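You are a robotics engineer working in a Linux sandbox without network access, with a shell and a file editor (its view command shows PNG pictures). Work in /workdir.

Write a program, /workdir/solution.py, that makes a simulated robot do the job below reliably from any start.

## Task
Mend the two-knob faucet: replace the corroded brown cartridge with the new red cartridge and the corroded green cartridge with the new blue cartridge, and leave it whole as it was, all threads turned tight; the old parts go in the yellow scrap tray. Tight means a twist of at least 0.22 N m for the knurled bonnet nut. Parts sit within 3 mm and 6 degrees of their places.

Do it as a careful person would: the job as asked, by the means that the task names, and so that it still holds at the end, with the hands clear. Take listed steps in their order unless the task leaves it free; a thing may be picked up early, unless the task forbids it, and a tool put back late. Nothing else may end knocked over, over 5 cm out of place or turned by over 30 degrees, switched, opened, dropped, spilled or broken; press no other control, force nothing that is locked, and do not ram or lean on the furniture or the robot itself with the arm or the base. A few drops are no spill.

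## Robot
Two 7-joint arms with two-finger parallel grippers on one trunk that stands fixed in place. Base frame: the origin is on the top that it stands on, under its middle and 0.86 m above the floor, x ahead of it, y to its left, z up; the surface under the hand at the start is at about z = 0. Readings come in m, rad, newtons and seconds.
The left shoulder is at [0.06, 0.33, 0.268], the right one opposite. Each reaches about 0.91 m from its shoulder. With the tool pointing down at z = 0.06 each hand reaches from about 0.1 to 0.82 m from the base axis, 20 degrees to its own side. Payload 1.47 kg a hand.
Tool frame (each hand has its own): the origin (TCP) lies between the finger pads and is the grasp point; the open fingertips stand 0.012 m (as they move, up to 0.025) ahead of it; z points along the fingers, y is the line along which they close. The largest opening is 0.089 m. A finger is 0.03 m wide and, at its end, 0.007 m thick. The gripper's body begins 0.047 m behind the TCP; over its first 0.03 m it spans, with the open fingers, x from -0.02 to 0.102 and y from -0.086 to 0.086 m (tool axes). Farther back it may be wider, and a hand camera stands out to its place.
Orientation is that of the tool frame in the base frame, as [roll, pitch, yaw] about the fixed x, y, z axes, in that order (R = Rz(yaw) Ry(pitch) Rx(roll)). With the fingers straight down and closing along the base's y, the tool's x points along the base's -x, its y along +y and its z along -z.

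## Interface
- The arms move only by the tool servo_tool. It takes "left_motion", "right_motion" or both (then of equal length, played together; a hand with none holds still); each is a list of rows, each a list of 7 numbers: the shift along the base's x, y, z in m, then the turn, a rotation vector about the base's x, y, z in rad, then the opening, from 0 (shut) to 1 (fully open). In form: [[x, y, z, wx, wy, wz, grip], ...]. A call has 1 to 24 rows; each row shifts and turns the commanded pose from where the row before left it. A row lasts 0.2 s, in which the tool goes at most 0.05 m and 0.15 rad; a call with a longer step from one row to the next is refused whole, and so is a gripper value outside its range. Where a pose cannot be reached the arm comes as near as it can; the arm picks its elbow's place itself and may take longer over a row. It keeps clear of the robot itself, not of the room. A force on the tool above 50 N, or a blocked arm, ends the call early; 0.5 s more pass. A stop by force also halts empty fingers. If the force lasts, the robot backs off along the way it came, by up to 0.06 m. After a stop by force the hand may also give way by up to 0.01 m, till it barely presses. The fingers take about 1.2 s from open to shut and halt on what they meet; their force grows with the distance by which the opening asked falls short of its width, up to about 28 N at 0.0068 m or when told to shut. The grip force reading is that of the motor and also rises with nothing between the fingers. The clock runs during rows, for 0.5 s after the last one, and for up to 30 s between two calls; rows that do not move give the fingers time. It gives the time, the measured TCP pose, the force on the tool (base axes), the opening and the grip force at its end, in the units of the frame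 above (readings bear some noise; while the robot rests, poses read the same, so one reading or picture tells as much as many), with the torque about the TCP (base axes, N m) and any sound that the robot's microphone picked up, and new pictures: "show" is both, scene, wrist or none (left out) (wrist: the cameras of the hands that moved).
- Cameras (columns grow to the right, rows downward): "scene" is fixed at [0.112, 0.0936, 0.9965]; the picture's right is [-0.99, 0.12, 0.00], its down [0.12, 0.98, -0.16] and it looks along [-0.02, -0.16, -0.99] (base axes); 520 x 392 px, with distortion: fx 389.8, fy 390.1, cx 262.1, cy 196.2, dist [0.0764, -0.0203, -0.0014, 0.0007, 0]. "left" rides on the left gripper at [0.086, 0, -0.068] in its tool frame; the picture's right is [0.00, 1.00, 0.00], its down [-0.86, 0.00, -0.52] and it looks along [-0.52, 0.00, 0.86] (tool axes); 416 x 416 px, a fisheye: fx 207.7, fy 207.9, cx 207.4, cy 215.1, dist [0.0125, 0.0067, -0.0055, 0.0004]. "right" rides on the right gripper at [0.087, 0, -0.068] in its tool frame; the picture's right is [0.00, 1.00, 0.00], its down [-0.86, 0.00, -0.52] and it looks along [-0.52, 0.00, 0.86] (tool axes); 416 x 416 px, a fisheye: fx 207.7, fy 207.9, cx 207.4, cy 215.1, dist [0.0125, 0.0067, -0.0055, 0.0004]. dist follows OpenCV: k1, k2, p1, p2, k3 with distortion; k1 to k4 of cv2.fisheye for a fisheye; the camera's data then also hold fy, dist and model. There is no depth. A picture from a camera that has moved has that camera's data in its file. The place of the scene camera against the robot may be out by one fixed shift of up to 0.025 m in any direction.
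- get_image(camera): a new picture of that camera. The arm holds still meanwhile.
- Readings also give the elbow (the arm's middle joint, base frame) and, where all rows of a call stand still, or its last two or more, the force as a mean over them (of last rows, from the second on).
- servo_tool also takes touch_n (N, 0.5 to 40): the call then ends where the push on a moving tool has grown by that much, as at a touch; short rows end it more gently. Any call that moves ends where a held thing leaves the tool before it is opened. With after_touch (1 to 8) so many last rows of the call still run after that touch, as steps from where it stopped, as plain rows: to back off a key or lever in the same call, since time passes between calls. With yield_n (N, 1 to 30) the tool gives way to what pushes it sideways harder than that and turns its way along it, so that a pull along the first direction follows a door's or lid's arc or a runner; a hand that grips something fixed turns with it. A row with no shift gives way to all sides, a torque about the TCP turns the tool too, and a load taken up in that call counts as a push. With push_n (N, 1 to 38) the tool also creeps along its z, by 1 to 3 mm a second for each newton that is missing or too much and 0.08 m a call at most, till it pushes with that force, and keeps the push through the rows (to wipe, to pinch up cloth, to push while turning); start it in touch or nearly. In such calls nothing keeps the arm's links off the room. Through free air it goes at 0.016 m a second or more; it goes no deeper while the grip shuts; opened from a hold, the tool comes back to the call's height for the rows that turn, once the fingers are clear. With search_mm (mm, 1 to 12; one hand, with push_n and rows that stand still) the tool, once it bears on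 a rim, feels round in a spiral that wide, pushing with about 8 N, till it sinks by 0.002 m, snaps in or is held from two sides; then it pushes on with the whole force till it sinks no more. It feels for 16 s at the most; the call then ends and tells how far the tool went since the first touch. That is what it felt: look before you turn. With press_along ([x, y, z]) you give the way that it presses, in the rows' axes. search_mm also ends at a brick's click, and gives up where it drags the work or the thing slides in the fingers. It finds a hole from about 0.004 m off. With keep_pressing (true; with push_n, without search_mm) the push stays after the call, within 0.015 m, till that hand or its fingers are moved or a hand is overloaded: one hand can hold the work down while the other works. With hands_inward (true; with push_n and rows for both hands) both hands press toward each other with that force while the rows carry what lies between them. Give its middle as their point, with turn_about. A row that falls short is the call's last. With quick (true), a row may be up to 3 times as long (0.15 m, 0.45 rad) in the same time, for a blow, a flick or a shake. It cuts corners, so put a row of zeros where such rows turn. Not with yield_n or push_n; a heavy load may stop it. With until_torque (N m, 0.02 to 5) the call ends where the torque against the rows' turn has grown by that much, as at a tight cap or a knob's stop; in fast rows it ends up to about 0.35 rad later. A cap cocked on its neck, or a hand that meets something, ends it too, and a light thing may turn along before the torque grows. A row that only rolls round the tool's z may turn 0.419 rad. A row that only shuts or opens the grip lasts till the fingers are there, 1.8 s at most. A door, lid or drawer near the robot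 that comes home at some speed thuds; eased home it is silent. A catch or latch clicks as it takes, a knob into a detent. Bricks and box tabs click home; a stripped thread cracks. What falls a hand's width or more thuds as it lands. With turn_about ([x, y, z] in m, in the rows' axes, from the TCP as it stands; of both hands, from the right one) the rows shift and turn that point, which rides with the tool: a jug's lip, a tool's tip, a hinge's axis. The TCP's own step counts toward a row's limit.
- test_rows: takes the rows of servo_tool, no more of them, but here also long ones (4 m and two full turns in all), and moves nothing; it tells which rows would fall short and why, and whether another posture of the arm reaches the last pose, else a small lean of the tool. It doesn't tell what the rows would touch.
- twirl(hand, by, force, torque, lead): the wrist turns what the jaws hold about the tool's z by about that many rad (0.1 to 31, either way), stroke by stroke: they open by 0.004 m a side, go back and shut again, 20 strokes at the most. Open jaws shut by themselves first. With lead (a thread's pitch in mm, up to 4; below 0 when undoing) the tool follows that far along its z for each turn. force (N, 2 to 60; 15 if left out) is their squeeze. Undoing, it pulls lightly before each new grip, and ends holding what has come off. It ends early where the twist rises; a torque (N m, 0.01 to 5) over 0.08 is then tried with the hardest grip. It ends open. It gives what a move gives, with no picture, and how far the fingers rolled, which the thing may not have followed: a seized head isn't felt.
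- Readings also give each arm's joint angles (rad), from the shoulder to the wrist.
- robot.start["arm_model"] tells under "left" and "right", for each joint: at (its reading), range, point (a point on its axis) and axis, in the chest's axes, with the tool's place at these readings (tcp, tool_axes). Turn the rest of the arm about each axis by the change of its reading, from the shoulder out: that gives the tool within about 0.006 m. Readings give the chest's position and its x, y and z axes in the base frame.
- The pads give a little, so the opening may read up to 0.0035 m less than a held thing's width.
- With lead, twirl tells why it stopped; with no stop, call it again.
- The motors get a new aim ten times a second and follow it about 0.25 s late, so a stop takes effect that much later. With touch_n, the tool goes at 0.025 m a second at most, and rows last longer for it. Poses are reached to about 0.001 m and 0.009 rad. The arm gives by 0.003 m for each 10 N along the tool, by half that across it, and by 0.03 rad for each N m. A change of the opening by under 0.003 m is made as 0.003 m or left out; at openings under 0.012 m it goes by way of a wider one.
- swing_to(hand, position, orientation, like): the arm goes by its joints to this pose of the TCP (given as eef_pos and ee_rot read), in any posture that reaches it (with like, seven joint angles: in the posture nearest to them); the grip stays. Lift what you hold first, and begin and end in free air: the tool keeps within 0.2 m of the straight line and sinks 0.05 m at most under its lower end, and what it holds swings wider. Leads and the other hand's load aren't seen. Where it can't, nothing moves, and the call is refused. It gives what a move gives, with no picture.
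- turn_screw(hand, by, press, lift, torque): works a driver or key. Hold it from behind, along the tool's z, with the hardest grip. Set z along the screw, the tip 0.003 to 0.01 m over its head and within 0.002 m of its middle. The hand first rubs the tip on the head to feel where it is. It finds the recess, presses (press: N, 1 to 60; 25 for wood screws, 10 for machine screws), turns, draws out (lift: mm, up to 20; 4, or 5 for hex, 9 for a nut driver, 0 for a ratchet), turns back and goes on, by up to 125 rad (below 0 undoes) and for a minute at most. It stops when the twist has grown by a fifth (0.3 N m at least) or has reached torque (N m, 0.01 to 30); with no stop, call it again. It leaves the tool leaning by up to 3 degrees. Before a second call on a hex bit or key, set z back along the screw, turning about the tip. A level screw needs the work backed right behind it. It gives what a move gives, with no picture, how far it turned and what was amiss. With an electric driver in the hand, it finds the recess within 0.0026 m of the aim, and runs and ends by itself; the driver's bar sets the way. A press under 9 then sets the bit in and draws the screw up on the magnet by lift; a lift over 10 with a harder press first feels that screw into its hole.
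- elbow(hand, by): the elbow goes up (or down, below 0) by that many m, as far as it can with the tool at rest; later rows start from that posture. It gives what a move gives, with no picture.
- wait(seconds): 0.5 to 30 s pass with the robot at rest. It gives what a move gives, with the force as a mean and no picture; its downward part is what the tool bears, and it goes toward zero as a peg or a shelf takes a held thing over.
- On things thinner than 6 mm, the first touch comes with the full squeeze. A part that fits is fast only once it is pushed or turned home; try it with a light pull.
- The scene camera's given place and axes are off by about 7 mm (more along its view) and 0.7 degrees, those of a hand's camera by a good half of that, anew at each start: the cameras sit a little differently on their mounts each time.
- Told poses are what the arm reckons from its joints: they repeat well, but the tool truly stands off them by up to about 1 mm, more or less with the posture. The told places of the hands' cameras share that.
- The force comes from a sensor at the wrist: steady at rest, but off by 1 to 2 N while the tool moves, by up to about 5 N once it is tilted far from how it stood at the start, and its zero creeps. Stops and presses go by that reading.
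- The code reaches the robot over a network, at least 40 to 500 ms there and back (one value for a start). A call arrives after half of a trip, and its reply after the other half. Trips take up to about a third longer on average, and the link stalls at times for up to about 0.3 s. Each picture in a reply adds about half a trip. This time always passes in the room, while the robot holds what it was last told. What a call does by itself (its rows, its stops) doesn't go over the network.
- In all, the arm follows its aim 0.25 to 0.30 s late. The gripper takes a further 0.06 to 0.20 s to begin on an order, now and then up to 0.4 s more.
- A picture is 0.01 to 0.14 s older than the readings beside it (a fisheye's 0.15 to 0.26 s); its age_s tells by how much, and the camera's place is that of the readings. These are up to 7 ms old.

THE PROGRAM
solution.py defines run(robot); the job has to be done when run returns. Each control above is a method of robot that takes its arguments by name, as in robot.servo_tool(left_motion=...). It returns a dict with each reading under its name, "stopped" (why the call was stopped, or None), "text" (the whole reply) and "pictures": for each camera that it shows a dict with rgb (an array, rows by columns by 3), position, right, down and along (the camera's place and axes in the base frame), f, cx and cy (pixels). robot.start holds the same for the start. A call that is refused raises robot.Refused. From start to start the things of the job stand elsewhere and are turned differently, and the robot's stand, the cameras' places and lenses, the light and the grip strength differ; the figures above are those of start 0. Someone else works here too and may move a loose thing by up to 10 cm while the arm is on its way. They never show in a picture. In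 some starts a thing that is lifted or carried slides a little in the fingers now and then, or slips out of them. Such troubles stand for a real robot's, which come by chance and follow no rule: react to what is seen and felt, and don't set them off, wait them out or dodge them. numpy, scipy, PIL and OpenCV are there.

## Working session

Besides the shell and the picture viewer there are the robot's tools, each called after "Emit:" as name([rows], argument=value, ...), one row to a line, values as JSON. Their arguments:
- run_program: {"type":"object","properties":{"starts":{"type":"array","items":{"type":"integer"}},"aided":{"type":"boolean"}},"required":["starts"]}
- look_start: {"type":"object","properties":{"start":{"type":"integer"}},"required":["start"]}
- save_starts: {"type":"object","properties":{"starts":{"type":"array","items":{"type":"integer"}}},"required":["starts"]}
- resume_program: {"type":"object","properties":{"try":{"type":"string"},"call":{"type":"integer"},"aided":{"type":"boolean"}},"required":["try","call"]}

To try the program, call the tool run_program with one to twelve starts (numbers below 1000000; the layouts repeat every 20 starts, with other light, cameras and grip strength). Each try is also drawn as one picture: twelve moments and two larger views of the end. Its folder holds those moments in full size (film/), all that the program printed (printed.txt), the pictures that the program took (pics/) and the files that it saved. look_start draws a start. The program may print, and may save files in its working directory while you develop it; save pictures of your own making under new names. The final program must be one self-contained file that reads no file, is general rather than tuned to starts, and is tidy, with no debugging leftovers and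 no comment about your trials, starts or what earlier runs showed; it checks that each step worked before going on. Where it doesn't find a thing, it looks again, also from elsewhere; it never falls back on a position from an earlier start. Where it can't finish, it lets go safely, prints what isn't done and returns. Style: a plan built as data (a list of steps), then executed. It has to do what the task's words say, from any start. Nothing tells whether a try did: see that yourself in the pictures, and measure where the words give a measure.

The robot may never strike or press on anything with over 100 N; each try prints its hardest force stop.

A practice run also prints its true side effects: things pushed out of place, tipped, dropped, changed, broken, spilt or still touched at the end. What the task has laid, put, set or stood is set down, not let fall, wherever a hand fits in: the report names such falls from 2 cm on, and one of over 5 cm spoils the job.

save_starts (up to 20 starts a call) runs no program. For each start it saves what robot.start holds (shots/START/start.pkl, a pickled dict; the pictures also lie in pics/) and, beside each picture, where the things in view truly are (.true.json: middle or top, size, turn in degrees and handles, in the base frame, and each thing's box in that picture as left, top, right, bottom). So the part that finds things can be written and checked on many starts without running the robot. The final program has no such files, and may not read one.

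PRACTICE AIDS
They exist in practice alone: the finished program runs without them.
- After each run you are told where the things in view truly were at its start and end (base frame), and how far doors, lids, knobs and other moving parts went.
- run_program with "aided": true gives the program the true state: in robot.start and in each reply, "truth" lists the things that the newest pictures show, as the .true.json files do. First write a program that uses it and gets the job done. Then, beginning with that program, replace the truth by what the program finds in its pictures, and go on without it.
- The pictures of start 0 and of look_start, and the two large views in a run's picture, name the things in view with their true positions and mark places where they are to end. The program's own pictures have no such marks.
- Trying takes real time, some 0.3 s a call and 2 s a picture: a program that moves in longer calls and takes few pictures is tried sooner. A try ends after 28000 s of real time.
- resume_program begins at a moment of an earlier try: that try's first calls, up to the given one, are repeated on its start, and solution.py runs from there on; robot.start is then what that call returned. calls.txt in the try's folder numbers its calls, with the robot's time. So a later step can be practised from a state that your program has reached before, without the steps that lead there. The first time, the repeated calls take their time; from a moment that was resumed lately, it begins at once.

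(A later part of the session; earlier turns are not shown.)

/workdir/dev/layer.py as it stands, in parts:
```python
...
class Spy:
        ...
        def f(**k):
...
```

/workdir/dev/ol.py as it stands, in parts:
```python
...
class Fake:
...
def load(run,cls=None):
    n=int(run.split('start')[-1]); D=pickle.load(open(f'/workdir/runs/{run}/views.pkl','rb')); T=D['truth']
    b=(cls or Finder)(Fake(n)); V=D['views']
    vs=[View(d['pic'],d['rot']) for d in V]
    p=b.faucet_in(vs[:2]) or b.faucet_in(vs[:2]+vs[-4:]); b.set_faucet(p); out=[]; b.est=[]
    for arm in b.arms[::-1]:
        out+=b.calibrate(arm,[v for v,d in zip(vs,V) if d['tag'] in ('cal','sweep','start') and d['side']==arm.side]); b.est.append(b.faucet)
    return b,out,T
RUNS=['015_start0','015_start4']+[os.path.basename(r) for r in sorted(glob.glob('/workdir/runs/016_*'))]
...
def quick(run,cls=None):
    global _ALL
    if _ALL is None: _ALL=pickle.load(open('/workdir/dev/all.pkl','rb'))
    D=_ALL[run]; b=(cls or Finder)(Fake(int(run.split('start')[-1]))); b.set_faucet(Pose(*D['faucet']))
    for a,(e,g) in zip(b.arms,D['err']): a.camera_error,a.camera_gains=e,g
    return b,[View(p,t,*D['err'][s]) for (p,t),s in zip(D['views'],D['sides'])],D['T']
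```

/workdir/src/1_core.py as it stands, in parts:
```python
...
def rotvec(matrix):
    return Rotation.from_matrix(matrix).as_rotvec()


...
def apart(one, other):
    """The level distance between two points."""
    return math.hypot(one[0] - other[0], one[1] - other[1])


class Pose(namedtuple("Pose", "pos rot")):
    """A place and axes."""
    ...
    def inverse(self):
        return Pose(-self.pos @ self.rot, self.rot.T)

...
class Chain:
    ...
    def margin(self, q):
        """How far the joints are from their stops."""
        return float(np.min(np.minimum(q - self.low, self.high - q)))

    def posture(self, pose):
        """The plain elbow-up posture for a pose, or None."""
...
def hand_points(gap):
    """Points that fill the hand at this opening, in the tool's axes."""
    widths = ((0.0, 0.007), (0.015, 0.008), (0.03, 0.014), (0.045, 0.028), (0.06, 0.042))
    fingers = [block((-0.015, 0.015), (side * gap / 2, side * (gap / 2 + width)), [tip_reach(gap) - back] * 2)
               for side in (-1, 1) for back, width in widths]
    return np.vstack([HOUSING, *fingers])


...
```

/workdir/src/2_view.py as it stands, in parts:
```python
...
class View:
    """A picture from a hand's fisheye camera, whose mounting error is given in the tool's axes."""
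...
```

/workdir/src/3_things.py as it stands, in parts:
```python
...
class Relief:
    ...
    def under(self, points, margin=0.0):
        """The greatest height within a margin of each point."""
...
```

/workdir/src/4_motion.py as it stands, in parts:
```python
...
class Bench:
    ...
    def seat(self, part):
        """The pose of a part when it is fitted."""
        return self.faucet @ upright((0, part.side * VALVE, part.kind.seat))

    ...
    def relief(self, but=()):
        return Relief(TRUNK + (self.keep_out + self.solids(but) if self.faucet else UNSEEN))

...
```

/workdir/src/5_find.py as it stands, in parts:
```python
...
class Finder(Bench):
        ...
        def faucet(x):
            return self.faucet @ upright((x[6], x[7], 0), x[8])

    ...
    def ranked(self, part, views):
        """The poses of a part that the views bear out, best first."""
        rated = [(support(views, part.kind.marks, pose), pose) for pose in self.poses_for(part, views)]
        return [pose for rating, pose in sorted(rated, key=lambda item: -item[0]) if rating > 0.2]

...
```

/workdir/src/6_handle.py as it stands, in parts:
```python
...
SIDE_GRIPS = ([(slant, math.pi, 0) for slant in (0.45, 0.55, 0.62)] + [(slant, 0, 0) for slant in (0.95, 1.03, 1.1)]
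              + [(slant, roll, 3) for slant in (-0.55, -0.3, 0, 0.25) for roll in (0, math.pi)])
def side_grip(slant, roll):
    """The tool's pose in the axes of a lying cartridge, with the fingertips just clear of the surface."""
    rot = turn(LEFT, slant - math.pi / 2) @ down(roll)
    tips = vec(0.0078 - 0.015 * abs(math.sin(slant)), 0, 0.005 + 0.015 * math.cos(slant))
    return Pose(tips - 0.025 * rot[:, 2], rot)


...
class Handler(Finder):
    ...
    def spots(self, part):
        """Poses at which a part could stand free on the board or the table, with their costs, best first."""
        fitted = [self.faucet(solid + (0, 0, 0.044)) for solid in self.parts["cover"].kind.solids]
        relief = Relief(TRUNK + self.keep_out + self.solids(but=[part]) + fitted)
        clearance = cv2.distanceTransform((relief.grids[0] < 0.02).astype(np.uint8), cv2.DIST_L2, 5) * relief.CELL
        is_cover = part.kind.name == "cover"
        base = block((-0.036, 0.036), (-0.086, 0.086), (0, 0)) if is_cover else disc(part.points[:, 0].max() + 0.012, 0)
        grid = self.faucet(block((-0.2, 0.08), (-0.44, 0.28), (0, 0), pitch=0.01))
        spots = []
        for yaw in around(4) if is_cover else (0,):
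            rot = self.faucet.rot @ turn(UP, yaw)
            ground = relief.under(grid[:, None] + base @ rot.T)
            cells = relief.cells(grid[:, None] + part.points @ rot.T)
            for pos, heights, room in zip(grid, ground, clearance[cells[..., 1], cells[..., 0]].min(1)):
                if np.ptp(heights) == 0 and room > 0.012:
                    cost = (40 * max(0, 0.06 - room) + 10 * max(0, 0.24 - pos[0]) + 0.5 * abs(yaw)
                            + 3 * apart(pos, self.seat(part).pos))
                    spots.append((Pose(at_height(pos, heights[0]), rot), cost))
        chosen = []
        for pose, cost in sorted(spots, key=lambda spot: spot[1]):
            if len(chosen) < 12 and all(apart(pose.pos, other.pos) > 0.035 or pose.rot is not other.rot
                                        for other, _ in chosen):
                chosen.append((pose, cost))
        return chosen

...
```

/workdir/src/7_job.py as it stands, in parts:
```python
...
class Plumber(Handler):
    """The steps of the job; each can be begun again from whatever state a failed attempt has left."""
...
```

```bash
DEPTH = [0]; NCALL = [0]; NVIEW = [0]; TRUTH = {}; B = [None]
TN = {'cover': 'chrome spout cover', 'tray': 'yellow scrap tray', 'red knob': 'red faucet knob', 'blue knob': 'blue faucet knob',
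      'red nut': 'knurled bonnet nut', 'blue nut': 'knurled bonnet nut', 'red cartridge': 'new red cartridge', 'blue cartridge': 'new blue cartridge',
      'brown cartridge': 'corroded brown cartridge', 'green cartridge': 'corroded green cartridge'}
MID = {'cover': (-0.034, 0, 0.052), 'tray': (0, 0, 0.011), 'knob': (0, 0, 0.016), 'nut': (0, 0, 0.0085), 'cartridge': (0, 0, 0.03)}
def ind(): return '  ' * DEPTH[0]
def true_of(part, near):
    c = [t for t in B[0].readings.get('truth') or [] if t['name'] == TN[part.name]]
    return min(c, key=lambda t: np.linalg.norm(vec(*t['centre']) - near)) if c else None
def err(part, pose):
    if pose is None: return 'no pose'
    m = pose(MID[part.kind.name]); t = true_of(part, m)
    s = '%s tilt %.0f' % (np.round(m, 3), math.degrees(pose.tilt))
    return s + (' ERR %s ttilt %s tyaw %s' % (np.round((m - t['centre']) * 1000, 1), t.get('tilt'), t.get('yaw')) if t else '')
class Spy:
    def __init__(self, robot): self.r = robot; self.start = robot.start; self.Refused = robot.Refused
    def __getattr__(self, name):
        def f(**k):
            try: reply = getattr(self.r, name)(**k)
            except self.r.Refused as e:
                log(ind(), 'REFUSED', name, e); raise
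            NCALL[0] += 1
            if name == 'test_rows':
                if 'fall short' in reply['text']: log(ind(), '  test:', reply['text'][:200].replace('\n', ' '))
            elif name not in ('wait', 'get_image'):
                h = 'left' if 'left_motion' in k or k.get('hand') == 'left' else 'right'
                rows = np.array(k.get(h + '_motion', [[0] * 7]))
                extra = [x for x in reply['text'].split('\n') if not x.startswith(('left_', 'right_', 'chest', 'time', 'stopped', 'taken', 'stops so'))]
                st = (reply['stopped'] or '').replace('the force on the tool changed by as much as was asked', 'TOUCH').split('; the commanded')[0]
                log(ind(), '#%d' % NCALL[0], h[0], 't%.0f' % reply['time'], name if name != 'servo_tool' else '', len(rows), {a: b for a, b in k.items() if 'motion' not in a} or '',
                    np.array(reply[h + '_eef_pos']), 'j7 %.2f' % reply[h + '_joint angles'][6], 'F', reply[h + '_wrist_force'], 'Tz', reply[h + '_ft_torque'][2], 'g', reply[h + '_finger_gap'], st[:150], str(extra)[:200] if extra else '')
            return reply
        return f
def trace(cls, name, after=None):
    inner = getattr(cls, name)
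    @functools.wraps(inner)
    def outer(self, *a, **k):
        desc = ' '.join(x.name if isinstance(x, Part) else x.side if isinstance(x, Arm) else x if isinstance(x, str) else '' for x in a)
        log(ind() + '>', name, desc, 'cpu%.0f' % time.process_time()); DEPTH[0] += 1
        try: out = inner(self, *a, **k)
        except Trouble as e:
            log(ind(), 'TROUBLE', e); raise
        finally: DEPTH[0] -= 1
        if after: log(ind() + '<', name, after(self, out, *a))
        return out
    setattr(cls, name, outer)
def ferr(b, *_):
    t = [t for t in b.readings.get('truth') or [] if t['name'] == 'faucet body']
    return '%s yaw %.3f' % (b.faucet.pos, rotvec(b.faucet.rot)[2]) + (' ERR %s tyaw %s' % (np.round((b.faucet.pos - t[0]['centre'])[:2] * 1000, 1), t[0]['yaw']) if t else '')
LAST = [None]
_view = Arm.view
def view(self):
    v = _view(self); NVIEW[0] += 1; LAST[0] = v
    pickle.dump({'pic': v.picture, 'rot': v.tool, 'pos': self.pos, 'side': self.side, 'err': self.camera_error, 'gains': self.camera_gains, 'gap': self.gap,
                 'truth': self.readings.get('truth'), 'faucet': B[0].faucet and tuple(B[0].faucet),
                 'parts': {n: (p.place, p.pose and tuple(p.pose)) for n, p in B[0].parts.items()}}, open('v%03d.pkl' % NVIEW[0], 'wb'))
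    log(ind(), 'view', NVIEW[0], ('HELD ' + self.load.name + ' ' + err(self.load, self.pose @ self.load_pose)) if self.load else '')
    return v
Arm.view = view
for n in ('survey', 'stand_up', 'take_off', 'scrap', 'insert', 'screw_on', 'fit_cover', 'fit_knob', 'inspect', 'pick', 'park', 'set_down', 'take_hold', 'hold_board',
          'lower_around', 'bring', 'feel_in', 'regrip', 'back_off', 'rest'):
    if n != 'rest': trace(Plumber, n)
for n in ('tighten', 'is_fast'): trace(Plumber, n, lambda b, out, *a: out)
trace(Plumber, 'press', lambda b, out, *a: (round(out[0], 4), 'snap' in out[1]))
trace(Plumber, 'sight_faucet', ferr)
trace(Plumber, 'calibrate', lambda b, out, arm, views: '%s cam %s gains %s' % (ferr(b), np.round(arm.camera_error * 1000, 1), np.round(arm.camera_gains, 2)))
trace(Plumber, 'locate', lambda b, out, part: err(part, part.pose))
trace(Plumber, 'ranked', lambda b, out, part, views: [('%.2f' % support(views, part.kind.marks, p), err(part, p)) for p in out])
trace(Plumber, 'confirm', lambda b, out, arm, part: (out, 'q %.2f' % LAST[0].quality(part.kind.marks, part.pose), err(part, part.pose)))
def save_state(b, index):
    pickle.dump({'index': index, 'calls': NCALL[0], 'faucet': b.faucet and tuple(b.faucet), 'keep_out': b.keep_out, 'model': b.readings['arm_model'],
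                 'parts': {n: (p.place, p.pose and tuple(p.pose)) for n, p in b.parts.items()},
                 'arms': [dict(aim=tuple(a.aim), asked_gap=a.asked_gap, camera_error=a.camera_error, camera_gains=a.camera_gains, resting=a.resting) for a in b.arms]},
                open('state%02d.pkl' % index, 'wb'))
_attempt = attempt
def attempt(plumber, *step):
    B[0] = plumber
    if step in FULL_PLAN: save_state(plumber, FULL_PLAN.index(step))
    log('=====', step, 'calls', NCALL[0], 't', plumber.readings['time'], 'real', time.strftime('%H:%M:%S'))
    return _attempt(plumber, *step)
FULL_PLAN = list(PLAN)
_run = run
def run(robot):
    global PLAN
    spy = Spy(robot)
    if globals().get('RESUME'):
        st = pickle.load(open(RESUME, 'rb')); spy.start = dict(robot.start, arm_model=st['model']); NCALL[0] = st['calls']
        PLAN = PLAN[st['index']:]; init = Plumber.__init__
        def again(b, r):
            init(b, r); b.faucet, b.keep_out = Pose(*st['faucet']), st['keep_out']
            for n, (place, pose) in st['parts'].items(): b.parts[n].place, b.parts[n].pose = place, pose and Pose(*pose)
            for a, d in zip(b.arms, st['arms']): a.__dict__.update(d); a.aim = Pose(*a.aim)
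        Plumber.__init__ = again
    if globals().get('UNTIL'): PLAN = [s for s in PLAN if FULL_PLAN.index(s) < UNTIL]
    try: _run(spy)
    except Exception:
        traceback.print_exc(); traceback.print_exc(file=LOG)
    log('END', time.strftime('%H:%M:%S'))
E
cat > dev/build.sh <<'E'
#!/bin/bash
# build.sh final | build.sh [python assignments...]
cd /workdir
if [ "$1" = final ]; then cat src/[1-7]_*.py > solution.py; else (cat src/[1-7]_*.py dev/layer.py; for a in "$@"; do echo "$a"; done) > solution.py; fi
python3 -m py_compile solution.py && python3 -m pyflakes solution.py 2>/dev/null; wc -l solution.py
E
chmod +x dev/build.sh; sed -i 's/\[1-5\]_/[1-7]_/' dev/ol.py; dev/build.sh
```

```text
1503 solution.py
```

```bash
cd /workdir; wc -l src/*; python3 - <<'E'
exec(open('/workdir/dev/ol.py').read())
for run in RUNS[:4]:
    b,views,T=quick(run,Plumber)
    t0=time.time()
    for name in ('red cartridge','blue cartridge','tray'):
        p=b.parts[name]; r=b.ranked(p,views); p.pose,p.place=r[0],'bench'; print(run,name,np.round(b.faucet.inverse()(p.pose.pos),3),round(p.pose.tilt,2),len(r))
    print(time.time()-t0)
    for name in ('blue knob','red knob','cover','red nut'):
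        t0=time.time(); p=b.parts[name]; s=b.spots(p); print(name,[(np.round(b.faucet.inverse()(q.pos),3).tolist(),round(rotvec(q.rot)[2],1),round(c,2)) for q,c in s[:4]],round(time.time()-t0,1)); p.pose,p.place=s[0][0],'bench'
E
```

```text
  283 src/1_core.py
  134 src/2_view.py
  107 src/3_things.py
  147 src/4_motion.py
  255 src/5_find.py
  188 src/6_handle.py
  284 src/7_job.py
 1398 total
015_start0 red cartridge [-0.158 -0.26   0.01 ] 1.57 1
015_start0 blue cartridge [-0.151 -0.164 -0.   ] 0.0 1
015_start0 tray [0.01  0.207 0.012] 0.0 1
4.438164949417114
blue knob [([0.003, -0.17, 0.012], -0.0, 0.36), ([0.003, -0.21, 0.012], -0.0, 0.48), ([0.003, -0.31, -0.0], -0.0, 0.78), ([-0.036, -0.32, -0.0], -0.0, 0.81)] 0.0
red knob [([0.003, -0.31, -0.0], -0.0, 1.08), ([-0.103, 0.12, 0.012], -0.0, 1.1), ([-0.036, -0.32, -0.0], -0.0, 1.12), ([0.003, -0.35, -0.0], -0.0, 1.2)] 0.0
cover [([-0.103, 0.13, 0.012], -0.0, 1.88), ([-0.103, 0.17, 0.012], -0.0, 1.94), ([-0.074, 0.11, 0.012], -0.0, 2.59), ([-0.181, 0.12, -0.0], -0.0, 2.65)] 0.2
red nut [([-0.103, -0.08, 0.012], -0.0, 1.49), ([-0.074, -0.37, -0.0], -0.0, 1.7), ([-0.026, -0.24, 0.012], -0.0, 1.86), ([-0.084, -0.33, -0.0], -0.0, 1.97)] 0.0
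015_start4 red cartridge [ 0.063 -0.121  0.008] 0.93 2
015_start4 blue cartridge [-0.155 -0.192  0.01 ] 1.57 1
015_start4 tray [0.011 0.208 0.012] 0.0 1
3.7347257137298584
blue knob [([-0.007, -0.18, 0.012], 0.0, 0.39), ([0.012, -0.21, 0.012], 0.0, 0.48), ([0.003, -0.31, 0.0], 0.0, 0.78), ([-0.036, -0.32, 0.0], 0.0, 0.81)] 0.0
red knob [([-0.103, 0.13, 0.012], 0.0, 0.6), ([-0.103, 0.09, 0.012], 0.0, 0.9), ([-0.103, 0.17, 0.012], 0.0, 0.96), ([-0.103, 0.21, 0.012], 0.0, 1.06)] 0.0
cover [([-0.2, 0.14, 0.0], 0.0, 2.28), ([-0.026, -0.34, 0.0], -1.6, 2.41), ([-0.2, 0.18, 0.0], 0.0, 2.44), ([-0.181, -0.05, 0.0], 0.0, 2.47)] 0.2
red nut [([-0.103, -0.08, 0.012], 0.0, 0.98), ([0.003, -0.31, 0.0], 0.0, 1.08), ([-0.103, 0.22, 0.012], 0.0, 1.08), ([-0.036, -0.32, 0.0], 0.0, 1.12)] 0.0
016_start21 red cartridge [-0.151 -0.271 -0.   ] 0.0 2
016_start21 blue cartridge [-0.158 -0.205  0.01 ] 1.57 1
016_start21 tray [0.012 0.208 0.012] 0.0 2
5.17547869682312
blue knob [([0.003, -0.17, 0.012], -0.0, 0.36), ([0.003, -0.21, 0.012], -0.0, 0.48), ([0.003, -0.31, 0.0], -0.0, 0.78), ([-0.036, -0.32, 0.0], -0.0, 0.81)] 0.0
red knob [([-0.103, 0.13, 0.012], -0.0, 0.65), ([-0.103, 0.17, 0.012], -0.0, 0.86), ([-0.103, 0.08, 0.012], -0.0, 0.9), ([-0.103, 0.21, 0.012], -0.0, 0.95)] 0.0
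cover [([-0.2, 0.04, 0.0], -0.0, 2.02), ([-0.2, 0.08, 0.0], -0.0, 2.14), ([-0.026, -0.34, 0.0], -1.6, 2.31), ([-0.181, 0.01, 0.0], -0.0, 2.4)] 0.2
red nut [([-0.103, 0.22, 0.012], -0.0, 0.98), ([-0.103, -0.08, 0.012], -0.0, 0.98), ([0.003, -0.31, 0.0], -0.0, 1.08), ([-0.036, -0.32, 0.0], -0.0, 1.12)] 0.0
016_start22 red cartridge [-0.063 -0.269  0.012] 0.0 2
016_start22 blue cartridge [-0.156 -0.233 -0.   ] 0.0 1
016_start22 tray [-0.026  0.147  0.012] 0.0 1
4.196973085403442
blue knob [([0.003, -0.17, 0.012], 0.0, 0.36), ([0.012, -0.21, 0.012], 0.0, 0.48), ([0.012, -0.32, 0.0], 0.0, 0.83), ([-0.007, -0.35, 0.0], 0.0, 0.9)] 0.0
red knob [([0.012, -0.32, 0.0], 0.0, 1.14), ([-0.007, -0.35, 0.0], 0.0, 1.2), ([-0.046, -0.36, 0.0], 0.0, 1.24), ([0.022, -0.37, 0.0], 0.0, 1.46)] 0.0
cover [([-0.181, 0.07, 0.0], 0.0, 2.57), ([-0.181, 0.03, 0.0], 0.0, 3.27), ([-0.036, -0.39, 0.0], -1.6, 3.66), ([-0.2, 0.1, 0.0], 0.0, 3.91)] 0.2
red nut [([-0.103, -0.08, 0.012], 0.0, 1.57), ([-0.084, -0.36, 0.0], 0.0, 1.63), ([0.003, 0.24, 0.012], 0.0, 1.77), ([-0.084, 0.06, 0.012], 0.0, 1.83)] 0.0
```

```bash
cd /workdir; python3 - <<'E'
p='src/6_handle.py'; s=open(p).read()
s=s.replace('''                    cost = (40 * max(0, 0.06 - room) + 10 * max(0, 0.24 - pos[0]) + 0.5 * abs(yaw)
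                            + 3 * apart(pos, self.seat(part).pos))''','''                    cost = (40 * max(0, 0.06 - room) + 20 * max(0, 0.23 - pos[0]) + 0.3 * abs(yaw)
                            + 3 * apart(pos, self.seat(part).pos) + (heights[0] == 0 and not is_cover))''')
open(p,'w').write(s)
E
dev/build.sh UNTIL=6
```

```text
1504 solution.py
```

Emit:
run_program(starts=[0,4,7,14], aided=true)

```text
start 0: the program ran to its end; ended at 208 s after 159 calls; force stops 0; side effects: none; picture: runs/018_start0/film.png
truly, at the start (base frame, m): new red cartridge middle [0.096, -0.238, 0.01], turned -89.0 degrees; new blue cartridge middle [0.134, -0.143, 0.03], turned 150.0 degrees; chrome spout cover middle [0.251, 0.02, 0.096], turned -90.0 degrees; red faucet knob middle [0.285, 0.071, 0.106], turned -90.0 degrees; blue faucet knob middle [0.285, -0.031, 0.106], turned -90.0 degrees; scrap top [0.295, 0.228, 0.016], turned -90.0 degrees; yellow scrap tray middle [0.295, 0.228, 0.023], turned -90.0 degrees; shaker start key middle [0.41, 0.065, 0.035], slid to -0.0 (shut 0.0, open 0.003); shaker cradle middle [0.455, 0.048, 0.049], turned to -0.0 degrees (shut 0.0, open 8.0); faucet body middle [0.285, 0.02, 0.045], turned -90.0 degrees; brush washer key middle [0.41, -0.12, 0.038], slid to -0.0 (shut 0.0, open 0.003); battery charger middle [0.493, 0.2, 0.024], turned -90.0 degrees; rechargeable battery middle [0.486, 0.004, 0.058], turned 0.0 degrees; brush washer plug middle [0.676, 0.16, 0.192], turned -90.0 degrees; battery charger plug middle [0.676, 0.22, 0.192], turned -90.0 degrees; polish shaker middle [0.448, 0.04, 0.03], turned -90.0 degrees
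truly, at the end (base frame, m): new red cartridge middle [0.096, -0.238, 0.01], turned -89.0 degrees; new blue cartridge middle [0.134, -0.143, 0.03], turned 150.0 degrees; chrome spout cover middle [0.251, 0.02, 0.096], turned -90.0 degrees; red faucet knob middle [0.285, 0.071, 0.106], turned -90.0 degrees; blue faucet knob middle [0.285, -0.031, 0.106], turned -90.0 degrees; faucet body middle [0.285, 0.02, 0.045], turned -90.0 degrees; faucet repair board middle [0.245, 0.02, 0.02], turned -90.0 degrees; flosser wand middle [0.421, -0.49, 0.126], turned -90.0 degrees; brush washer key middle [0.41, -0.12, 0.038], slid to -0.0 (shut 0.0, open 0.003); flosser switch middle [0.442, -0.435, 0.038], turned to -0.0 degrees (shut 0.0, open 50.0); beaker middle [0.21, -0.47, 0.043], turned 0.0 degrees; brush washer middle [0.463, -0.14, 0.073], turned -90.0 degrees; water flosser middle [0.501, -0.46, 0.088], turned -90.0 degrees; shaker start key middle [0.41, 0.065, 0.035], slid to -0.0 (shut 0.0, open 0.003); shaker cradle middle [0.455, 0.048, 0.049], turned to -0.0 degrees (shut 0.0, open 8.0); rechargeable battery middle [0.486, 0.004, 0.058], turned 0.0 degrees
truly, parts that move: shaker start key slides from 0 (shut) to 3 (open) mm: -0 at the start, -0 to -0 on the way, -0 at the end; shaker cradle turns from 0 (shut) to 8 (open) degrees: -0 at the start, -0 to -0 on the way, -0 at the end; brush washer key slides from 0 (shut) to 3 (open) mm: -0 at the start, -0 to -0 on the way, -0 at the end; flosser switch turns from 0 (shut) to 50 (open) degrees: -0 at the start, -0 to -0 on the way, -0 at the end; nail lamp timer key slides from 0 (shut) to 3 (open) mm: -0 at the start, -0 to -0 on the way, -0 at the end; wax warmer lid turns from 0 (shut) to 105 (open)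 degrees: -0 at the start, -0 to -0 on the way, -0 at the end; charger switch turns from 0 (shut) to 50 (open) degrees: -0 at the start, -0 to -0 on the way, -0 at the end
stand_up red cartridge: no hand finds a way there
stand_up red cartridge: no hand finds a way there
stand_up red cartridge: no hand finds a way there
stand_up red cartridge: no hand finds a way there
stand_up red cartridge: no hand finds a way there
Not done: stand_up red cartridge; stand_up blue cartridge; take_off blue knob; take_off red knob; take_off cover

start 4: the program ran to its end; ended at 195 s after 152 calls; force stops 0; side effects: none; picture: runs/018_start4/film.png
truly, at the start (base frame, m): new red cartridge middle [0.423, -0.151, 0.026], turned -87.0 degrees; new blue cartridge middle [0.149, -0.223, 0.01], turned -89.0 degrees; chrome spout cover middle [0.301, -0.03, 0.096], turned -90.0 degrees; red faucet knob middle [0.335, 0.021, 0.106], turned -90.0 degrees; blue faucet knob middle [0.335, -0.081, 0.106], turned -90.0 degrees; scrap top [0.345, 0.178, 0.016], turned -90.0 degrees; brush washer key middle [0.46, -0.17, 0.038], slid to -0.0 (shut 0.0, open 0.003); brush washer middle [0.513, -0.19, 0.073], turned -90.0 degrees; rechargeable battery middle [0.536, -0.046, 0.058], turned 0.0 degrees; yellow scrap tray middle [0.345, 0.178, 0.023], turned -90.0 degrees; faucet body middle [0.335, -0.03, 0.045], turned -90.0 degrees; shaker start key middle [0.46, 0.015, 0.035], slid to -0.0 (shut 0.0, open 0.003); shaker cradle middle [0.505, -0.002, 0.049], turned to -0.0 degrees (shut 0.0, open 8.0); charger switch middle [0.515, 0.19, 0.027], turned to -0.0 degrees (shut 0.0, open 50.0); toothbrush dock plug middle [0.726, -0.29, 0.192], turned -90.0 degrees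; faucet repair board middle [0.295, -0.03, 0.02], turned -90.0 degrees
truly, at the end (base frame, m): new red cartridge middle [0.423, -0.151, 0.026], turned -87.0 degrees; new blue cartridge middle [0.149, -0.223, 0.01], turned -89.0 degrees; chrome spout cover middle [0.301, -0.03, 0.096], turned -90.0 degrees; red faucet knob middle [0.335, 0.021, 0.106], turned -90.0 degrees; blue faucet knob middle [0.335, -0.081, 0.106], turned -90.0 degrees; scrap top [0.345, 0.178, 0.016], turned -90.0 degrees; faucet repair board middle [0.295, -0.03, 0.02], turned -90.0 degrees; faucet body middle [0.335, -0.03, 0.045], turned -90.0 degrees; flosser wand middle [0.471, -0.54, 0.126], turned -90.0 degrees; beaker middle [0.26, -0.52, 0.043], turned 0.0 degrees; brush washer key middle [0.46, -0.17, 0.038], slid to -0.0 (shut 0.0, open 0.003); flosser switch middle [0.492, -0.485, 0.038], turned to -0.0 degrees (shut 0.0, open 50.0); water flosser middle [0.551, -0.51, 0.088], turned -90.0 degrees; brush washer middle [0.513, -0.19, 0.073], turned -90.0 degrees; shaker start key middle [0.46, 0.015, 0.035], slid to -0.0 (shut 0.0, open 0.003); toothbrush dock middle [0.59, -0.35, 0.021], turned -90.0 degrees
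truly, parts that move: brush washer key slides from 0 (shut) to 3 (open) mm: -0 at the start, -0 to -0 on the way, -0 at the end; shaker start key slides from 0 (shut) to 3 (open) mm: -0 at the start, -0 to -0 on the way, -0 at the end; shaker cradle turns from 0 (shut) to 8 (open) degrees: -0 at the start, -0 to -0 on the way, -0 at the end; charger switch turns from 0 (shut) to 50 (open) degrees: -0 at the start, -0 to -0 on the way, -0 at the end; flosser switch turns from 0 (shut) to 50 (open) degrees: -0 at the start, -0 to -0 on the way, -0 at the end; nail lamp timer key slides from 0 (shut) to 3 (open) mm: -0 at the start, -0 to -0 on the way, -0 at the end; wax warmer lid turns from 0 (shut) to 105 (open) degrees: -0 at the start, -0 to -0 on the way, -0 at the end; wax warmer dial turns from 0 (shut) to 200 (open) degrees: 0 at the start, 0 to 0 on the way, 0 at the end
stand_up red cartridge: no hand finds a way there
stand_up red cartridge: no hand finds a way there
stand_up red cartridge: no hand finds a way there
stand_up red cartridge: no hand finds a way there
stand_up red cartridge: no hand finds a way there
Not done: stand_up red cartridge; stand_up blue cartridge; take_off blue knob; take_off red knob; take_off cover

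start 7: the program ran to its end; ended at 211 s after 155 calls; force stops 0; side effects: none; picture: runs/018_start7/film.png
truly, at the start (base frame, m): new red cartridge middle [0.1, -0.076, 0.01], turned 86.0 degrees; new blue cartridge middle [0.372, -0.193, 0.026], turned 107.0 degrees; chrome spout cover middle [0.251, -0.08, 0.096], turned -90.0 degrees; red faucet knob middle [0.285, -0.029, 0.106], turned -90.0 degrees; blue faucet knob middle [0.285, -0.131, 0.106], turned -90.0 degrees; scrap top [0.295, 0.128, 0.016], turned -90.0 degrees; brush washer key middle [0.41, -0.22, 0.038], slid to -0.0 (shut 0.0, open 0.003); brush washer middle [0.463, -0.24, 0.073], turned -90.0 degrees; toothbrush dock plug middle [0.676, -0.34, 0.192], turned -90.0 degrees; water flosser plug middle [0.676, -0.4, 0.192], turned -90.0 degrees; shaker cradle middle [0.455, -0.052, 0.049], turned to -0.0 degrees (shut 0.0, open 8.0); rechargeable battery middle [0.486, -0.096, 0.058], turned 0.0 degrees; shaker start key middle [0.41, -0.035, 0.035], slid to -0.0 (shut 0.0, open 0.003); brush washer plug middle [0.676, 0.06, 0.192], turned -90.0 degrees; charger switch middle [0.465, 0.14, 0.027], turned to -0.0 degrees (shut 0.0, open 50.0); battery charger plug middle [0.676, 0.12, 0.192], turned -90.0 degrees
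truly, at the end (base frame, m): new red cartridge middle [0.1, -0.076, 0.01], turned 86.0 degrees; new blue cartridge middle [0.372, -0.193, 0.026], turned 107.0 degrees; chrome spout cover middle [0.251, -0.08, 0.096], turned -90.0 degrees; red faucet knob middle [0.285, -0.029, 0.106], turned -90.0 degrees; blue faucet knob middle [0.285, -0.131, 0.106], turned -90.0 degrees; scrap top [0.295, 0.128, 0.016], turned -90.0 degrees; brush washer key middle [0.41, -0.22, 0.038], slid to -0.0 (shut 0.0, open 0.003); rechargeable battery middle [0.486, -0.096, 0.058], turned 0.0 degrees; brush washer middle [0.463, -0.24, 0.073], turned -90.0 degrees; faucet body middle [0.285, -0.08, 0.045], turned -90.0 degrees; shaker cradle middle [0.455, -0.052, 0.049], turned to -0.0 degrees (shut 0.0, open 8.0); shaker start key middle [0.41, -0.035, 0.035], slid to -0.0 (shut 0.0, open 0.003); polish shaker middle [0.448, -0.06, 0.03], turned -90.0 degrees; wax warmer lid middle [0.5, 0.54, 0.12], turned to -0.0 degrees (shut 0.0, open 105.0); faucet repair board middle [0.245, -0.08, 0.02], turned -90.0 degrees; filling jug middle [0.257, 0.579, 0.063], turned 100.0 degrees
truly, parts that move: brush washer key slides from 0 (shut) to 3 (open) mm: -0 at the start, -0 to -0 on the way, -0 at the end; shaker cradle turns from 0 (shut) to 8 (open) degrees: -0 at the start, -0 to -0 on the way, -0 at the end; shaker start key slides from 0 (shut) to 3 (open) mm: -0 at the start, -0 to -0 on the way, -0 at the end; charger switch turns from 0 (shut) to 50 (open) degrees: -0 at the start, -0 to -0 on the way, -0 at the end; flosser switch turns from 0 (shut) to 50 (open) degrees: -0 at the start, -0 to -0 on the way, -0 at the end; nail lamp timer key slides from 0 (shut) to 3 (open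) mm: -0 at the start, -0 to -0 on the way, -0 at the end; wax warmer lid turns from 0 (shut) to 105 (open) degrees: -0 at the start, -0 to -0 on the way, -0 at the end; wax warmer dial turns from 0 (shut) to 200 (open) degrees: 0 at the start, 0 to 0 on the way, 0 at the end
stand_up red cartridge: no hand finds a way there
stand_up red cartridge: no hand finds a way there
stand_up red cartridge: no hand finds a way there
stand_up red cartridge: no hand finds a way there
stand_up red cartridge: no hand finds a way there
Not done: stand_up red cartridge; stand_up blue cartridge; take_off blue knob; take_off red knob; take_off cover

start 14: the program ran to its end; ended at 269 s after 218 calls; force stops 0; side effects: none; picture: runs/018_start14/film.png
truly, at the start (base frame, m): new red cartridge middle [0.341, -0.051, 0.042], turned 24.0 degrees; new blue cartridge middle [0.279, -0.176, 0.042], turned -36.0 degrees; chrome spout cover middle [0.251, -0.03, 0.096], turned -90.0 degrees; red faucet knob middle [0.285, 0.021, 0.106], turned -90.0 degrees; blue faucet knob middle [0.285, -0.081, 0.106], turned -90.0 degrees; scrap top [0.172, -0.018, 0.016], turned 9.0 degrees; toothbrush dock plug middle [0.676, -0.29, 0.192], turned -90.0 degrees; water flosser plug middle [0.676, -0.35, 0.192], turned -90.0 degrees; flosser wand middle [0.421, -0.54, 0.126], turned -90.0 degrees; brush washer middle [0.463, -0.19, 0.073], turned -90.0 degrees; brush washer key middle [0.41, -0.17, 0.038], slid to -0.0 (shut 0.0, open 0.003); toothbrush dock middle [0.54, -0.35, 0.021], turned -90.0 degrees; flosser switch middle [0.442, -0.485, 0.038], turned to -0.0 degrees (shut 0.0, open 50.0); toothbrush dock cord middle [0.647, -0.309, 0.06]; water flosser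 middle [0.501, -0.51, 0.088], turned -90.0 degrees; water flosser cord middle [0.635, -0.41, 0.048]
truly, at the end (base frame, m): new red cartridge middle [0.341, -0.051, 0.042], turned 24.0 degrees; new blue cartridge middle [0.279, -0.176, 0.042], turned -36.0 degrees; chrome spout cover middle [0.251, -0.03, 0.096], turned -90.0 degrees; red faucet knob middle [0.285, 0.021, 0.106], turned -90.0 degrees; blue faucet knob middle [0.285, -0.081, 0.106], turned -90.0 degrees; scrap top [0.172, -0.018, 0.016], turned 9.0 degrees; flosser wand middle [0.421, -0.54, 0.126], turned -90.0 degrees; nail lamp timer key middle [0.448, 0.388, 0.086], slid to -0.0 (shut 0.0, open 0.003); flosser switch middle [0.442, -0.485, 0.038], turned to -0.0 degrees (shut 0.0, open 50.0); beaker middle [0.21, -0.52, 0.043], turned 0.0 degrees; nail lamp middle [0.433, 0.36, 0.042], turned -90.0 degrees; water flosser middle [0.501, -0.51, 0.088], turned -90.0 degrees; gel nail swatch middle [0.222, 0.43, 0.004], turned 0.0 degrees; gel nail swatch middle [0.222, 0.37, 0.004], turned 0.0 degrees; gel nail swatch middle [0.222, 0.31, 0.004], turned 0.0 degrees; wax warmer middle [0.497, 0.59, 0.057], turned -90.0 degrees
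truly, parts that move: brush washer key slides from 0 (shut) to 3 (open) mm: -0 at the start, -0 to -0 on the way, -0 at the end; flosser switch turns from 0 (shut) to 50 (open) degrees: -0 at the start, -0 to -0 on the way, -0 at the end; shaker cradle turns from 0 (shut) to 8 (open) degrees: -0 at the start, -0 to -0 on the way, -0 at the end; shaker start key slides from 0 (shut) to 3 (open) mm: -0 at the start, -0 to -0 on the way, -0 at the end; nail lamp timer key slides from 0 (shut) to 3 (open) mm: -0 at the start, -0 to -0 on the way, -0 at the end; wax warmer lid turns from 0 (shut) to 105 (open) degrees: -0 at the start, -0 to -0 on the way, -0 at the end; wax warmer dial turns from 0 (shut) to 200 (open) degrees: 0 at the start, 0 to 0 on the way, 0 at the end; charger switch turns from 0 (shut) to 50 (open) degrees: -0 at the start, -0 to -0 on the way, -0 at the end
take_off blue knob: no hand finds a way to hold the faucet down
take_off blue knob: no hand finds a way to hold the faucet down
take_off blue knob: no hand finds a way to hold the faucet down
take_off blue knob: no hand finds a way to hold the faucet down
take_off blue knob: no hand finds a way to hold the faucet down
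Not done: take_off blue knob; take_off red knob; take_off cover
```

```bash
cd /workdir; grep -v '^ *#' runs/018_start0/log.txt | grep -v "^ *view" | cut -c1-260 | head -60; echo ...; grep -v '^ *#' runs/018_start4/log.txt | grep -v "^ *view" | cut -c1-260 | sed -n '20,50p'; echo; tail -22 runs/018_start14/log.txt | cut -c1-260
```

```text
===== ('survey',) calls 0 t 0.0 real 18:08:39
> survey  cpu0
  > calibrate left  cpu1
  < calibrate [0.2846 0.0185 0.    ] yaw -0.005 ERR [-0.4 -1.5] tyaw -90.0 cam [ 0.5 -0.6 -3.4 -1.9  0.3  2.8] gains [1.03 1.   0.89]
  > calibrate right  cpu2
  < calibrate [0.2853 0.021  0.    ] yaw 0.004 ERR [0.3 1. ] tyaw -90.0 cam [-4.9  2.9 -0.1 -0.8  7.  -3.9] gains [1.02 1.   0.89]
  > ranked tray  cpu2
  < ranked [('0.71', '[0.295 0.227 0.023] tilt 0')]
  > locate tray cpu2
    > ranked tray  cpu3
    < ranked [('0.68', '[0.295 0.228 0.023] tilt 0 ERR [-0.3  0.1  0. ] ttilt 0 tyaw -90.0')]
  < locate [0.295 0.228 0.023] tilt 0 ERR [-0.3  0.1  0. ] ttilt 0 tyaw -90.0
  > ranked red cartridge  cpu3
  < ranked [('0.60', '[ 0.097 -0.239  0.01 ] tilt 90 ERR [ 1.4 -0.9  0.3] ttilt 90 tyaw -89.0'), ('0.29', '[0.25  0.477 0.01 ] tilt 90 ERR [154.2 715.2   0.3] ttilt 90 tyaw -89.0')]
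  > locate red cartridge cpu4
       test: left hand would fall short: row 17, 18, 19 (row 17: the arm would meet the other arm; short by 0.02 m and 0.0 rad; no clear posture reaches the last pose from here; it does with the tool turned by [-0
    > ranked red cartridge  cpu4
    < ranked [('0.47', '[ 0.097 -0.239  0.01 ] tilt 90 ERR [ 1.2 -1.   0.3] ttilt 90 tyaw -89.0')]
  < locate [ 0.097 -0.239  0.01 ] tilt 90 ERR [ 1.2 -1.   0.3] ttilt 90 tyaw -89.0
  > ranked blue cartridge  cpu5
  < ranked [('0.47', '[ 0.134 -0.143  0.03 ] tilt 0 ERR [0.4 0.3 0. ] ttilt 0 tyaw 150.0')]
  > locate blue cartridge cpu6
    > ranked blue cartridge  cpu6
    < ranked [('0.21', '[ 0.134 -0.144  0.03 ] tilt 0 ERR [ 0.  -0.8  0. ] ttilt 0 tyaw 150.0')]
  < locate [ 0.134 -0.144  0.03 ] tilt 0 ERR [ 0.  -0.8  0. ] ttilt 0 tyaw 150.0
===== ('stand_up', 'red cartridge') calls 141 t 192.0 real 18:12:08
> stand_up red cartridge cpu7
  > park red cartridge cpu7
  > pick red cartridge cpu7
     TROUBLE no hand finds a way there
   TROUBLE no hand finds a way there
> back_off  cpu7
> stand_up red cartridge cpu7
  > park red cartridge cpu7
  > pick red cartridge cpu7
     TROUBLE no hand finds a way there
   TROUBLE no hand finds a way there
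> back_off  cpu7
> stand_up red cartridge cpu7
  > park red cartridge cpu7
  > pick red cartridge cpu7
     TROUBLE no hand finds a way there
   TROUBLE no hand finds a way there
> back_off  cpu7
> stand_up red cartridge cpu7
  > park red cartridge cpu7
  > pick red cartridge cpu7
     TROUBLE no hand finds a way there
   TROUBLE no hand finds a way there
> back_off  cpu8
> stand_up red cartridge cpu8
  > park red cartridge cpu8
  > pick red cartridge cpu8
     TROUBLE no hand finds a way there
   TROUBLE no hand finds a way there
> back_off  cpu8
END 18:12:25
...
  < ranked [('0.54', '[ 0.15  -0.223  0.01 ] tilt 90 ERR [ 1.3 -0.4  0.3] ttilt 90 tyaw -89.0')]
  > locate blue cartridge cpu6
    > ranked blue cartridge  cpu6
    < ranked [('0.61', '[ 0.151 -0.223  0.01 ] tilt 90 ERR [ 1.5 -0.4  0.3] ttilt 90 tyaw -89.0')]
  < locate [ 0.151 -0.223  0.01 ] tilt 90 ERR [ 1.5 -0.4  0.3] ttilt 90 tyaw -89.0
===== ('stand_up', 'red cartridge') calls 142 t 185.2 real 18:11:57
> stand_up red cartridge cpu6
  > park red cartridge cpu6
  > pick red cartridge cpu6
     TROUBLE no hand finds a way there
   TROUBLE no hand finds a way there
> back_off  cpu6
> stand_up red cartridge cpu6
  > park red cartridge cpu6
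  > pick red cartridge cpu6
     TROUBLE no hand finds a way there
   TROUBLE no hand finds a way there
> back_off  cpu6
> stand_up red cartridge cpu6
  > park red cartridge cpu6
  > pick red cartridge cpu6
     TROUBLE no hand finds a way there
   TROUBLE no hand finds a way there
> back_off  cpu6
> stand_up red cartridge cpu6
  > park red cartridge cpu6
  > pick red cartridge cpu6
     TROUBLE no hand finds a way there
   TROUBLE no hand finds a way there
> back_off  cpu6
> stand_up red cartridge cpu6

     #202 r t252  12  [ 0.3297 -0.4426  0.3001] j7 -2.02 F [-0.3, 0.1, 0.3] Tz -0.01 g 0.0889  ["right joints allow a turn about the tool's z of: [6.283, -2.443]"]
     TROUBLE no hand finds a way to hold the faucet down
   TROUBLE no hand finds a way to hold the faucet down
> back_off  cpu12
   #203 r t253  1  [ 0.3297 -0.4428  0.3002] j7 -2.02 F [-0.4, 0.0, 0.4] Tz -0.01 g 0.0889  ["right joints allow a turn about the tool's z of: [6.283, -2.443]"]
   #204 l t254  1  [0.3287 0.4401 0.3026] j7 -1.87 F [0.1, 0.0, 0.0] Tz 0.0 g 0.0889  ["left joints allow a turn about the tool's z of: [2.443, -4.887]"]
> take_off blue knob cpu12
  > sight_faucet  cpu12
     #206 r t255  3  [ 0.3297 -0.4428  0.3002] j7 -2.02 F [-0.4, 0.1, 0.2] Tz -0.01 g 0.0889  ["right joints allow a turn about the tool's z of: [6.283, -2.443]"]
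     #208 r t259  14  [0.3056 0.0263 0.1898] j7 -2.22 F [-0.2, 0.1, 0.2] Tz -0.01 g 0.0889  ["right joints allow a turn about the tool's z of: [5.236, -0.873]"]
     view 41 
     #212 r t263  6  [ 0.3058 -0.0948  0.1903] j7 -2.50 F [-0.2, 0.2, 0.4] Tz -0.02 g 0.0889  ["right joints allow a turn about the tool's z of: [6.283, -0.698]"]
     view 42 
  < sight_faucet [ 0.2856 -0.031   0.    ] yaw 0.000 ERR [ 0.6 -1. ] tyaw -90.0
  > hold_board left cpu12
     #216 r t267  12  [ 0.3292 -0.442   0.3001] j7 -2.06 F [-0.6, 0.4, 0.2] Tz -0.01 g 0.0889  ["right joints allow a turn about the tool's z of: [6.283, -2.443]"]
     TROUBLE no hand finds a way to hold the faucet down
   TROUBLE no hand finds a way to hold the faucet down
> back_off  cpu13
   #217 r t268  1  [ 0.3293 -0.4423  0.3001] j7 -2.06 F [-0.4, 0.1, 0.2] Tz -0.02 g 0.0889  ["right joints allow a turn about the tool's z of: [6.283, -2.443]"]
   #218 l t269  1  [0.3287 0.4401 0.3026] j7 -1.87 F [0.1, 0.0, 0.2] Tz 0.0 g 0.0889  ["left joints allow a turn about the tool's z of: [2.443, -4.887]"]
END 18:13:38
```

```bash
cd /workdir; cat >> dev/ol.py <<'E'
def state(run,index,joints=None):
    st=pickle.load(open(f'/workdir/runs/{run}/state{index:02d}.pkl','rb')); f=Fake(int(run.split('start')[-1])); f.start['arm_model']=st['model']
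    b=Plumber(f); b.faucet,b.keep_out=Pose(*st['faucet']),st['keep_out']
    for n,(place,pose) in st['parts'].items(): b.parts[n].place,b.parts[n].pose=place,pose and Pose(*pose)
    for a,d in zip(b.arms,st['arms']):
        a.__dict__.update(d); a.aim=Pose(*a.aim); q=a.chain.posture(a.aim)
        if q is not None: b.readings[a.side+'_joint angles']=q
    return b
def vload(run,i):
    d=pickle.load(open(f'/workdir/runs/{run}/v{i:03d}.pkl','rb')); v=View(d['pic'],d['rot'],d['err'],d['gains']); v.d=d; return v
E
python3 - <<'E'
exec(open('/workdir/dev/ol.py').read())
for run,name in (('018_start0','red cartridge'),('018_start4','red cartridge'),('018_start4','blue cartridge'),('018_start7','red cartridge')):
    b=state(run,1); part=b.parts[name]; rel=b.relief([part]); hand=hand_points(0.038); print(run,name,part.pose.pos,part.pose.rot[:,2])
    for (sl,ro,c) in SIDE_GRIPS:
        pose=part.pose@side_grip(sl,ro); pts=pose(hand); gap=pts[:,2]-rel.under(pts,0.0025); k=gap.argmin()
        out=[]
        for a in b.arms:
            q=a.chain.posture(pose); out.append(None if q is None else round(a.chain.margin(q),2))
        print('  ',sl,round(ro,1),'room %.4f'%gap[k],np.round(hand[k],3),np.round(pts[k],3),out)
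E
```

```text
018_start0 red cartridge [ 0.1272 -0.238   0.0103] [-0.9995 -0.0325  0.    ]
   0.45 3.1 room -0.9697 [ 0.015 -0.033 -0.006] [ 0.083 -0.272  0.03 ] [None, 1.37]
   0.55 3.1 room -0.9711 [ 0.015 -0.033 -0.006] [ 0.082 -0.273  0.029] [None, 1.33]
   0.62 3.1 room -0.9723 [ 0.015 -0.033 -0.006] [ 0.081 -0.273  0.028] [None, 1.3]
   0.95 0 room -0.9795 [-0.015  0.033 -0.006] [ 0.081 -0.273  0.02 ] [None, 0.66]
   1.03 0 room -0.9816 [-0.015  0.033 -0.006] [ 0.081 -0.273  0.018] [None, 0.63]
   1.1 0 room -0.9835 [-0.015  0.033 -0.006] [ 0.082 -0.273  0.017] [None, 0.61]
   -0.55 0 room 0.0033 [ 0.015 -0.019  0.024] [ 0.122 -0.219  0.003] [0.05, 1.35]
   -0.55 3.1 room 0.0033 [-0.015  0.019  0.024] [ 0.122 -0.219  0.003] [0.05, 0.84]
   -0.3 0 room -0.9448 [-0.015  0.047 -0.021] [ 0.109 -0.286  0.055] [None, 1.4]
   -0.3 3.1 room -0.9448 [ 0.015 -0.047 -0.021] [ 0.109 -0.286  0.055] [None, 1.06]
   0 0 room -0.9666 [-0.015  0.033 -0.006] [ 0.093 -0.272  0.033] [None, 1.34]
   0 3.1 room -0.9666 [ 0.015 -0.033 -0.006] [ 0.093 -0.272  0.033] [None, 1.34]
   0.25 0 room -0.9675 [-0.015  0.033 -0.006] [ 0.087 -0.272  0.032] [None, 1.2]
   0.25 3.1 room -0.9675 [ 0.015 -0.033 -0.006] [ 0.087 -0.272  0.032] [None, 1.35]
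018_start4 red cartridge [ 0.3974 -0.1502  0.0084] [ 0.8141 -0.0305  0.5799]
   0.45 3.1 room -0.0852 [ 0.076 -0.016 -0.05 ] [ 0.476 -0.137  0.105] [0.51, 1.34]
   0.55 3.1 room -0.0912 [ 0.076 -0.016 -0.05 ] [ 0.483 -0.137  0.099] [0.58, 1.41]
   0.62 3.1 room -0.0960 [ 0.102 -0.016 -0.05 ] [ 0.514 -0.139  0.094] [0.63, 1.42]
   0.95 0 room -0.7058 [-0.055  0.055 -0.284] [ 0.561 -0.101  0.294] [0.23, 0.61]
   1.03 0 room -0.7666 [-0.055  0.055 -0.232] [ 0.56  -0.101  0.233] [0.2, 0.59]
   1.1 0 room -0.8010 [-0.055  0.055 -0.206] [ 0.562 -0.101  0.199] [0.19, 0.58]
   -0.55 0 room -0.1038 [ 0.038  0.05  -0.062] [ 0.319 -0.097  0.018] [0.43, 1.19]
   -0.55 3.1 room -0.1038 [-0.038 -0.05  -0.062] [ 0.319 -0.097  0.018] [None, 0.42]
   -0.3 0 room -0.0822 [ 0.038  0.05  -0.062] [ 0.325 -0.097  0.04 ] [0.36, 1.19]
   -0.3 3.1 room -0.0822 [-0.038 -0.05  -0.062] [ 0.325 -0.097  0.04 ] [0.32, 0.64]
   0 0 room -0.0593 [ 0.038  0.05  -0.062] [ 0.339 -0.098  0.063] [0.28, 1.2]
   0 3.1 room -0.0593 [-0.038 -0.05  -0.062] [ 0.339 -0.098  0.063] [0.28, 1.1]
   0.25 0 room -0.0243 [ 0.038  0.05  -0.077] [ 0.346 -0.098  0.098] [0.49, 1.24]
   0.25 3.1 room -0.0669 [ 0.102 -0.016 -0.05 ] [ 0.484 -0.137  0.123] [0.49, 1.24]
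018_start4 blue cartridge [ 0.1805 -0.2227  0.0103] [-0.9998 -0.0217  0.    ]
   0.45 3.1 room -0.9289 [ 0.038 -0.05  -0.062] [ 0.092 -0.275  0.071] [None, 1.31]
   0.55 3.1 room -0.9351 [ 0.038 -0.05  -0.062] [ 0.086 -0.275  0.065] [None, 1.33]
   0.62 3.1 room -0.9398 [ 0.038 -0.05  -0.062] [ 0.083 -0.275  0.06 ] [None, 1.34]
   0.95 0 room -0.9652 [-0.038  0.05  -0.062] [ 0.075 -0.275  0.035] [None, 0.63]
   1.03 0 room -0.9720 [-0.038  0.05  -0.062] [ 0.075 -0.275  0.028] [None, 0.6]
   1.1 0 room -0.9781 [-0.038  0.05  -0.062] [ 0.075 -0.275  0.022] [None, 0.57]
   -0.55 0 room 0.0033 [ 0.015 -0.019  0.024] [ 0.176 -0.204  0.003] [0.24, 1.33]
   -0.55 3.1 room 0.0033 [-0.015  0.019  0.024] [ 0.176 -0.204  0.003] [0.14, 0.78]
   -0.3 0 room 0.0034 [ 0.015 -0.019  0.024] [ 0.175 -0.204  0.003] [None, 1.4]
   -0.3 3.1 room 0.0034 [-0.015  0.019  0.024] [ 0.175 -0.204  0.003] [None, 0.97]
   0 0 room 0.0034 [-0.015 -0.019  0.024] [ 0.145 -0.204  0.003] [None, 1.3]
   0 3.1 room 0.0034 [-0.015 -0.019  0.024] [ 0.176 -0.242  0.003] [None, 1.3]
   0.25 0 room -0.8902 [-0.038  0.05  -0.092] [ 0.097 -0.275  0.11 ] [None, 1.28]
   0.25 3.1 room -0.8902 [ 0.038 -0.05  -0.092] [ 0.097 -0.275  0.11 ] [None, 1.28]
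018_start7 red cartridge [ 0.1307 -0.0776  0.0103] [-0.9977  0.0671  0.    ]
   0.45 3.1 room -0.9678 [ 0.102  0.016 -0.05 ] [-0.011 -0.052  0.032] [0.25, 0.72]
   0.55 3.1 room -0.9790 [ 0.102  0.016 -0.05 ] [-0.012 -0.052  0.021] [0.29, 0.75]
   0.62 3.1 room -0.9870 [ 0.102  0.016 -0.05 ] [-0.012 -0.052  0.013] [0.32, 0.77]
   0.95 0 room -0.9652 [-0.038 -0.05  -0.062] [ 0.028 -0.021  0.035] [0.15, 0.35]
   1.03 0 room -0.9720 [-0.038 -0.05  -0.062] [ 0.028 -0.021  0.028] [0.11, 0.31]
   1.1 0 room -0.9781 [-0.038 -0.05  -0.062] [ 0.028 -0.021  0.022] [0.07, 0.28]
   -0.55 0 room -0.1270 [ 0.102 -0.016 -0.05 ] [ 0.24  -0.069  0.021] [0.4, 0.92]
   -0.55 3.1 room -0.0831 [-0.038 -0.007 -0.062] [ 0.19  -0.089  0.065] [0.4, 0.54]
   -0.3 0 room -0.0996 [ 0.102 -0.016 -0.05 ] [ 0.232 -0.068  0.048] [0.26, 0.79]
   -0.3 3.1 room -0.0268 [-0.038 -0.007 -0.106] [ 0.185 -0.088  0.121] [0.26, 0.78]
   0 0 room -0.0705 [ 0.076 -0.016 -0.05 ] [ 0.188 -0.065  0.078] [0.16, 0.68]
   0 3.1 room -0.9225 [ 0.102  0.016 -0.05 ] [ 0.01  -0.053  0.078] [0.16, 0.69]
   0.25 0 room -0.9045 [-0.038 -0.05  -0.077] [ 0.053 -0.022  0.096] [0.19, 0.68]
   0.25 3.1 room -0.9464 [ 0.102  0.016 -0.05 ] [-0.005 -0.052  0.054] [0.19, 0.68]
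```

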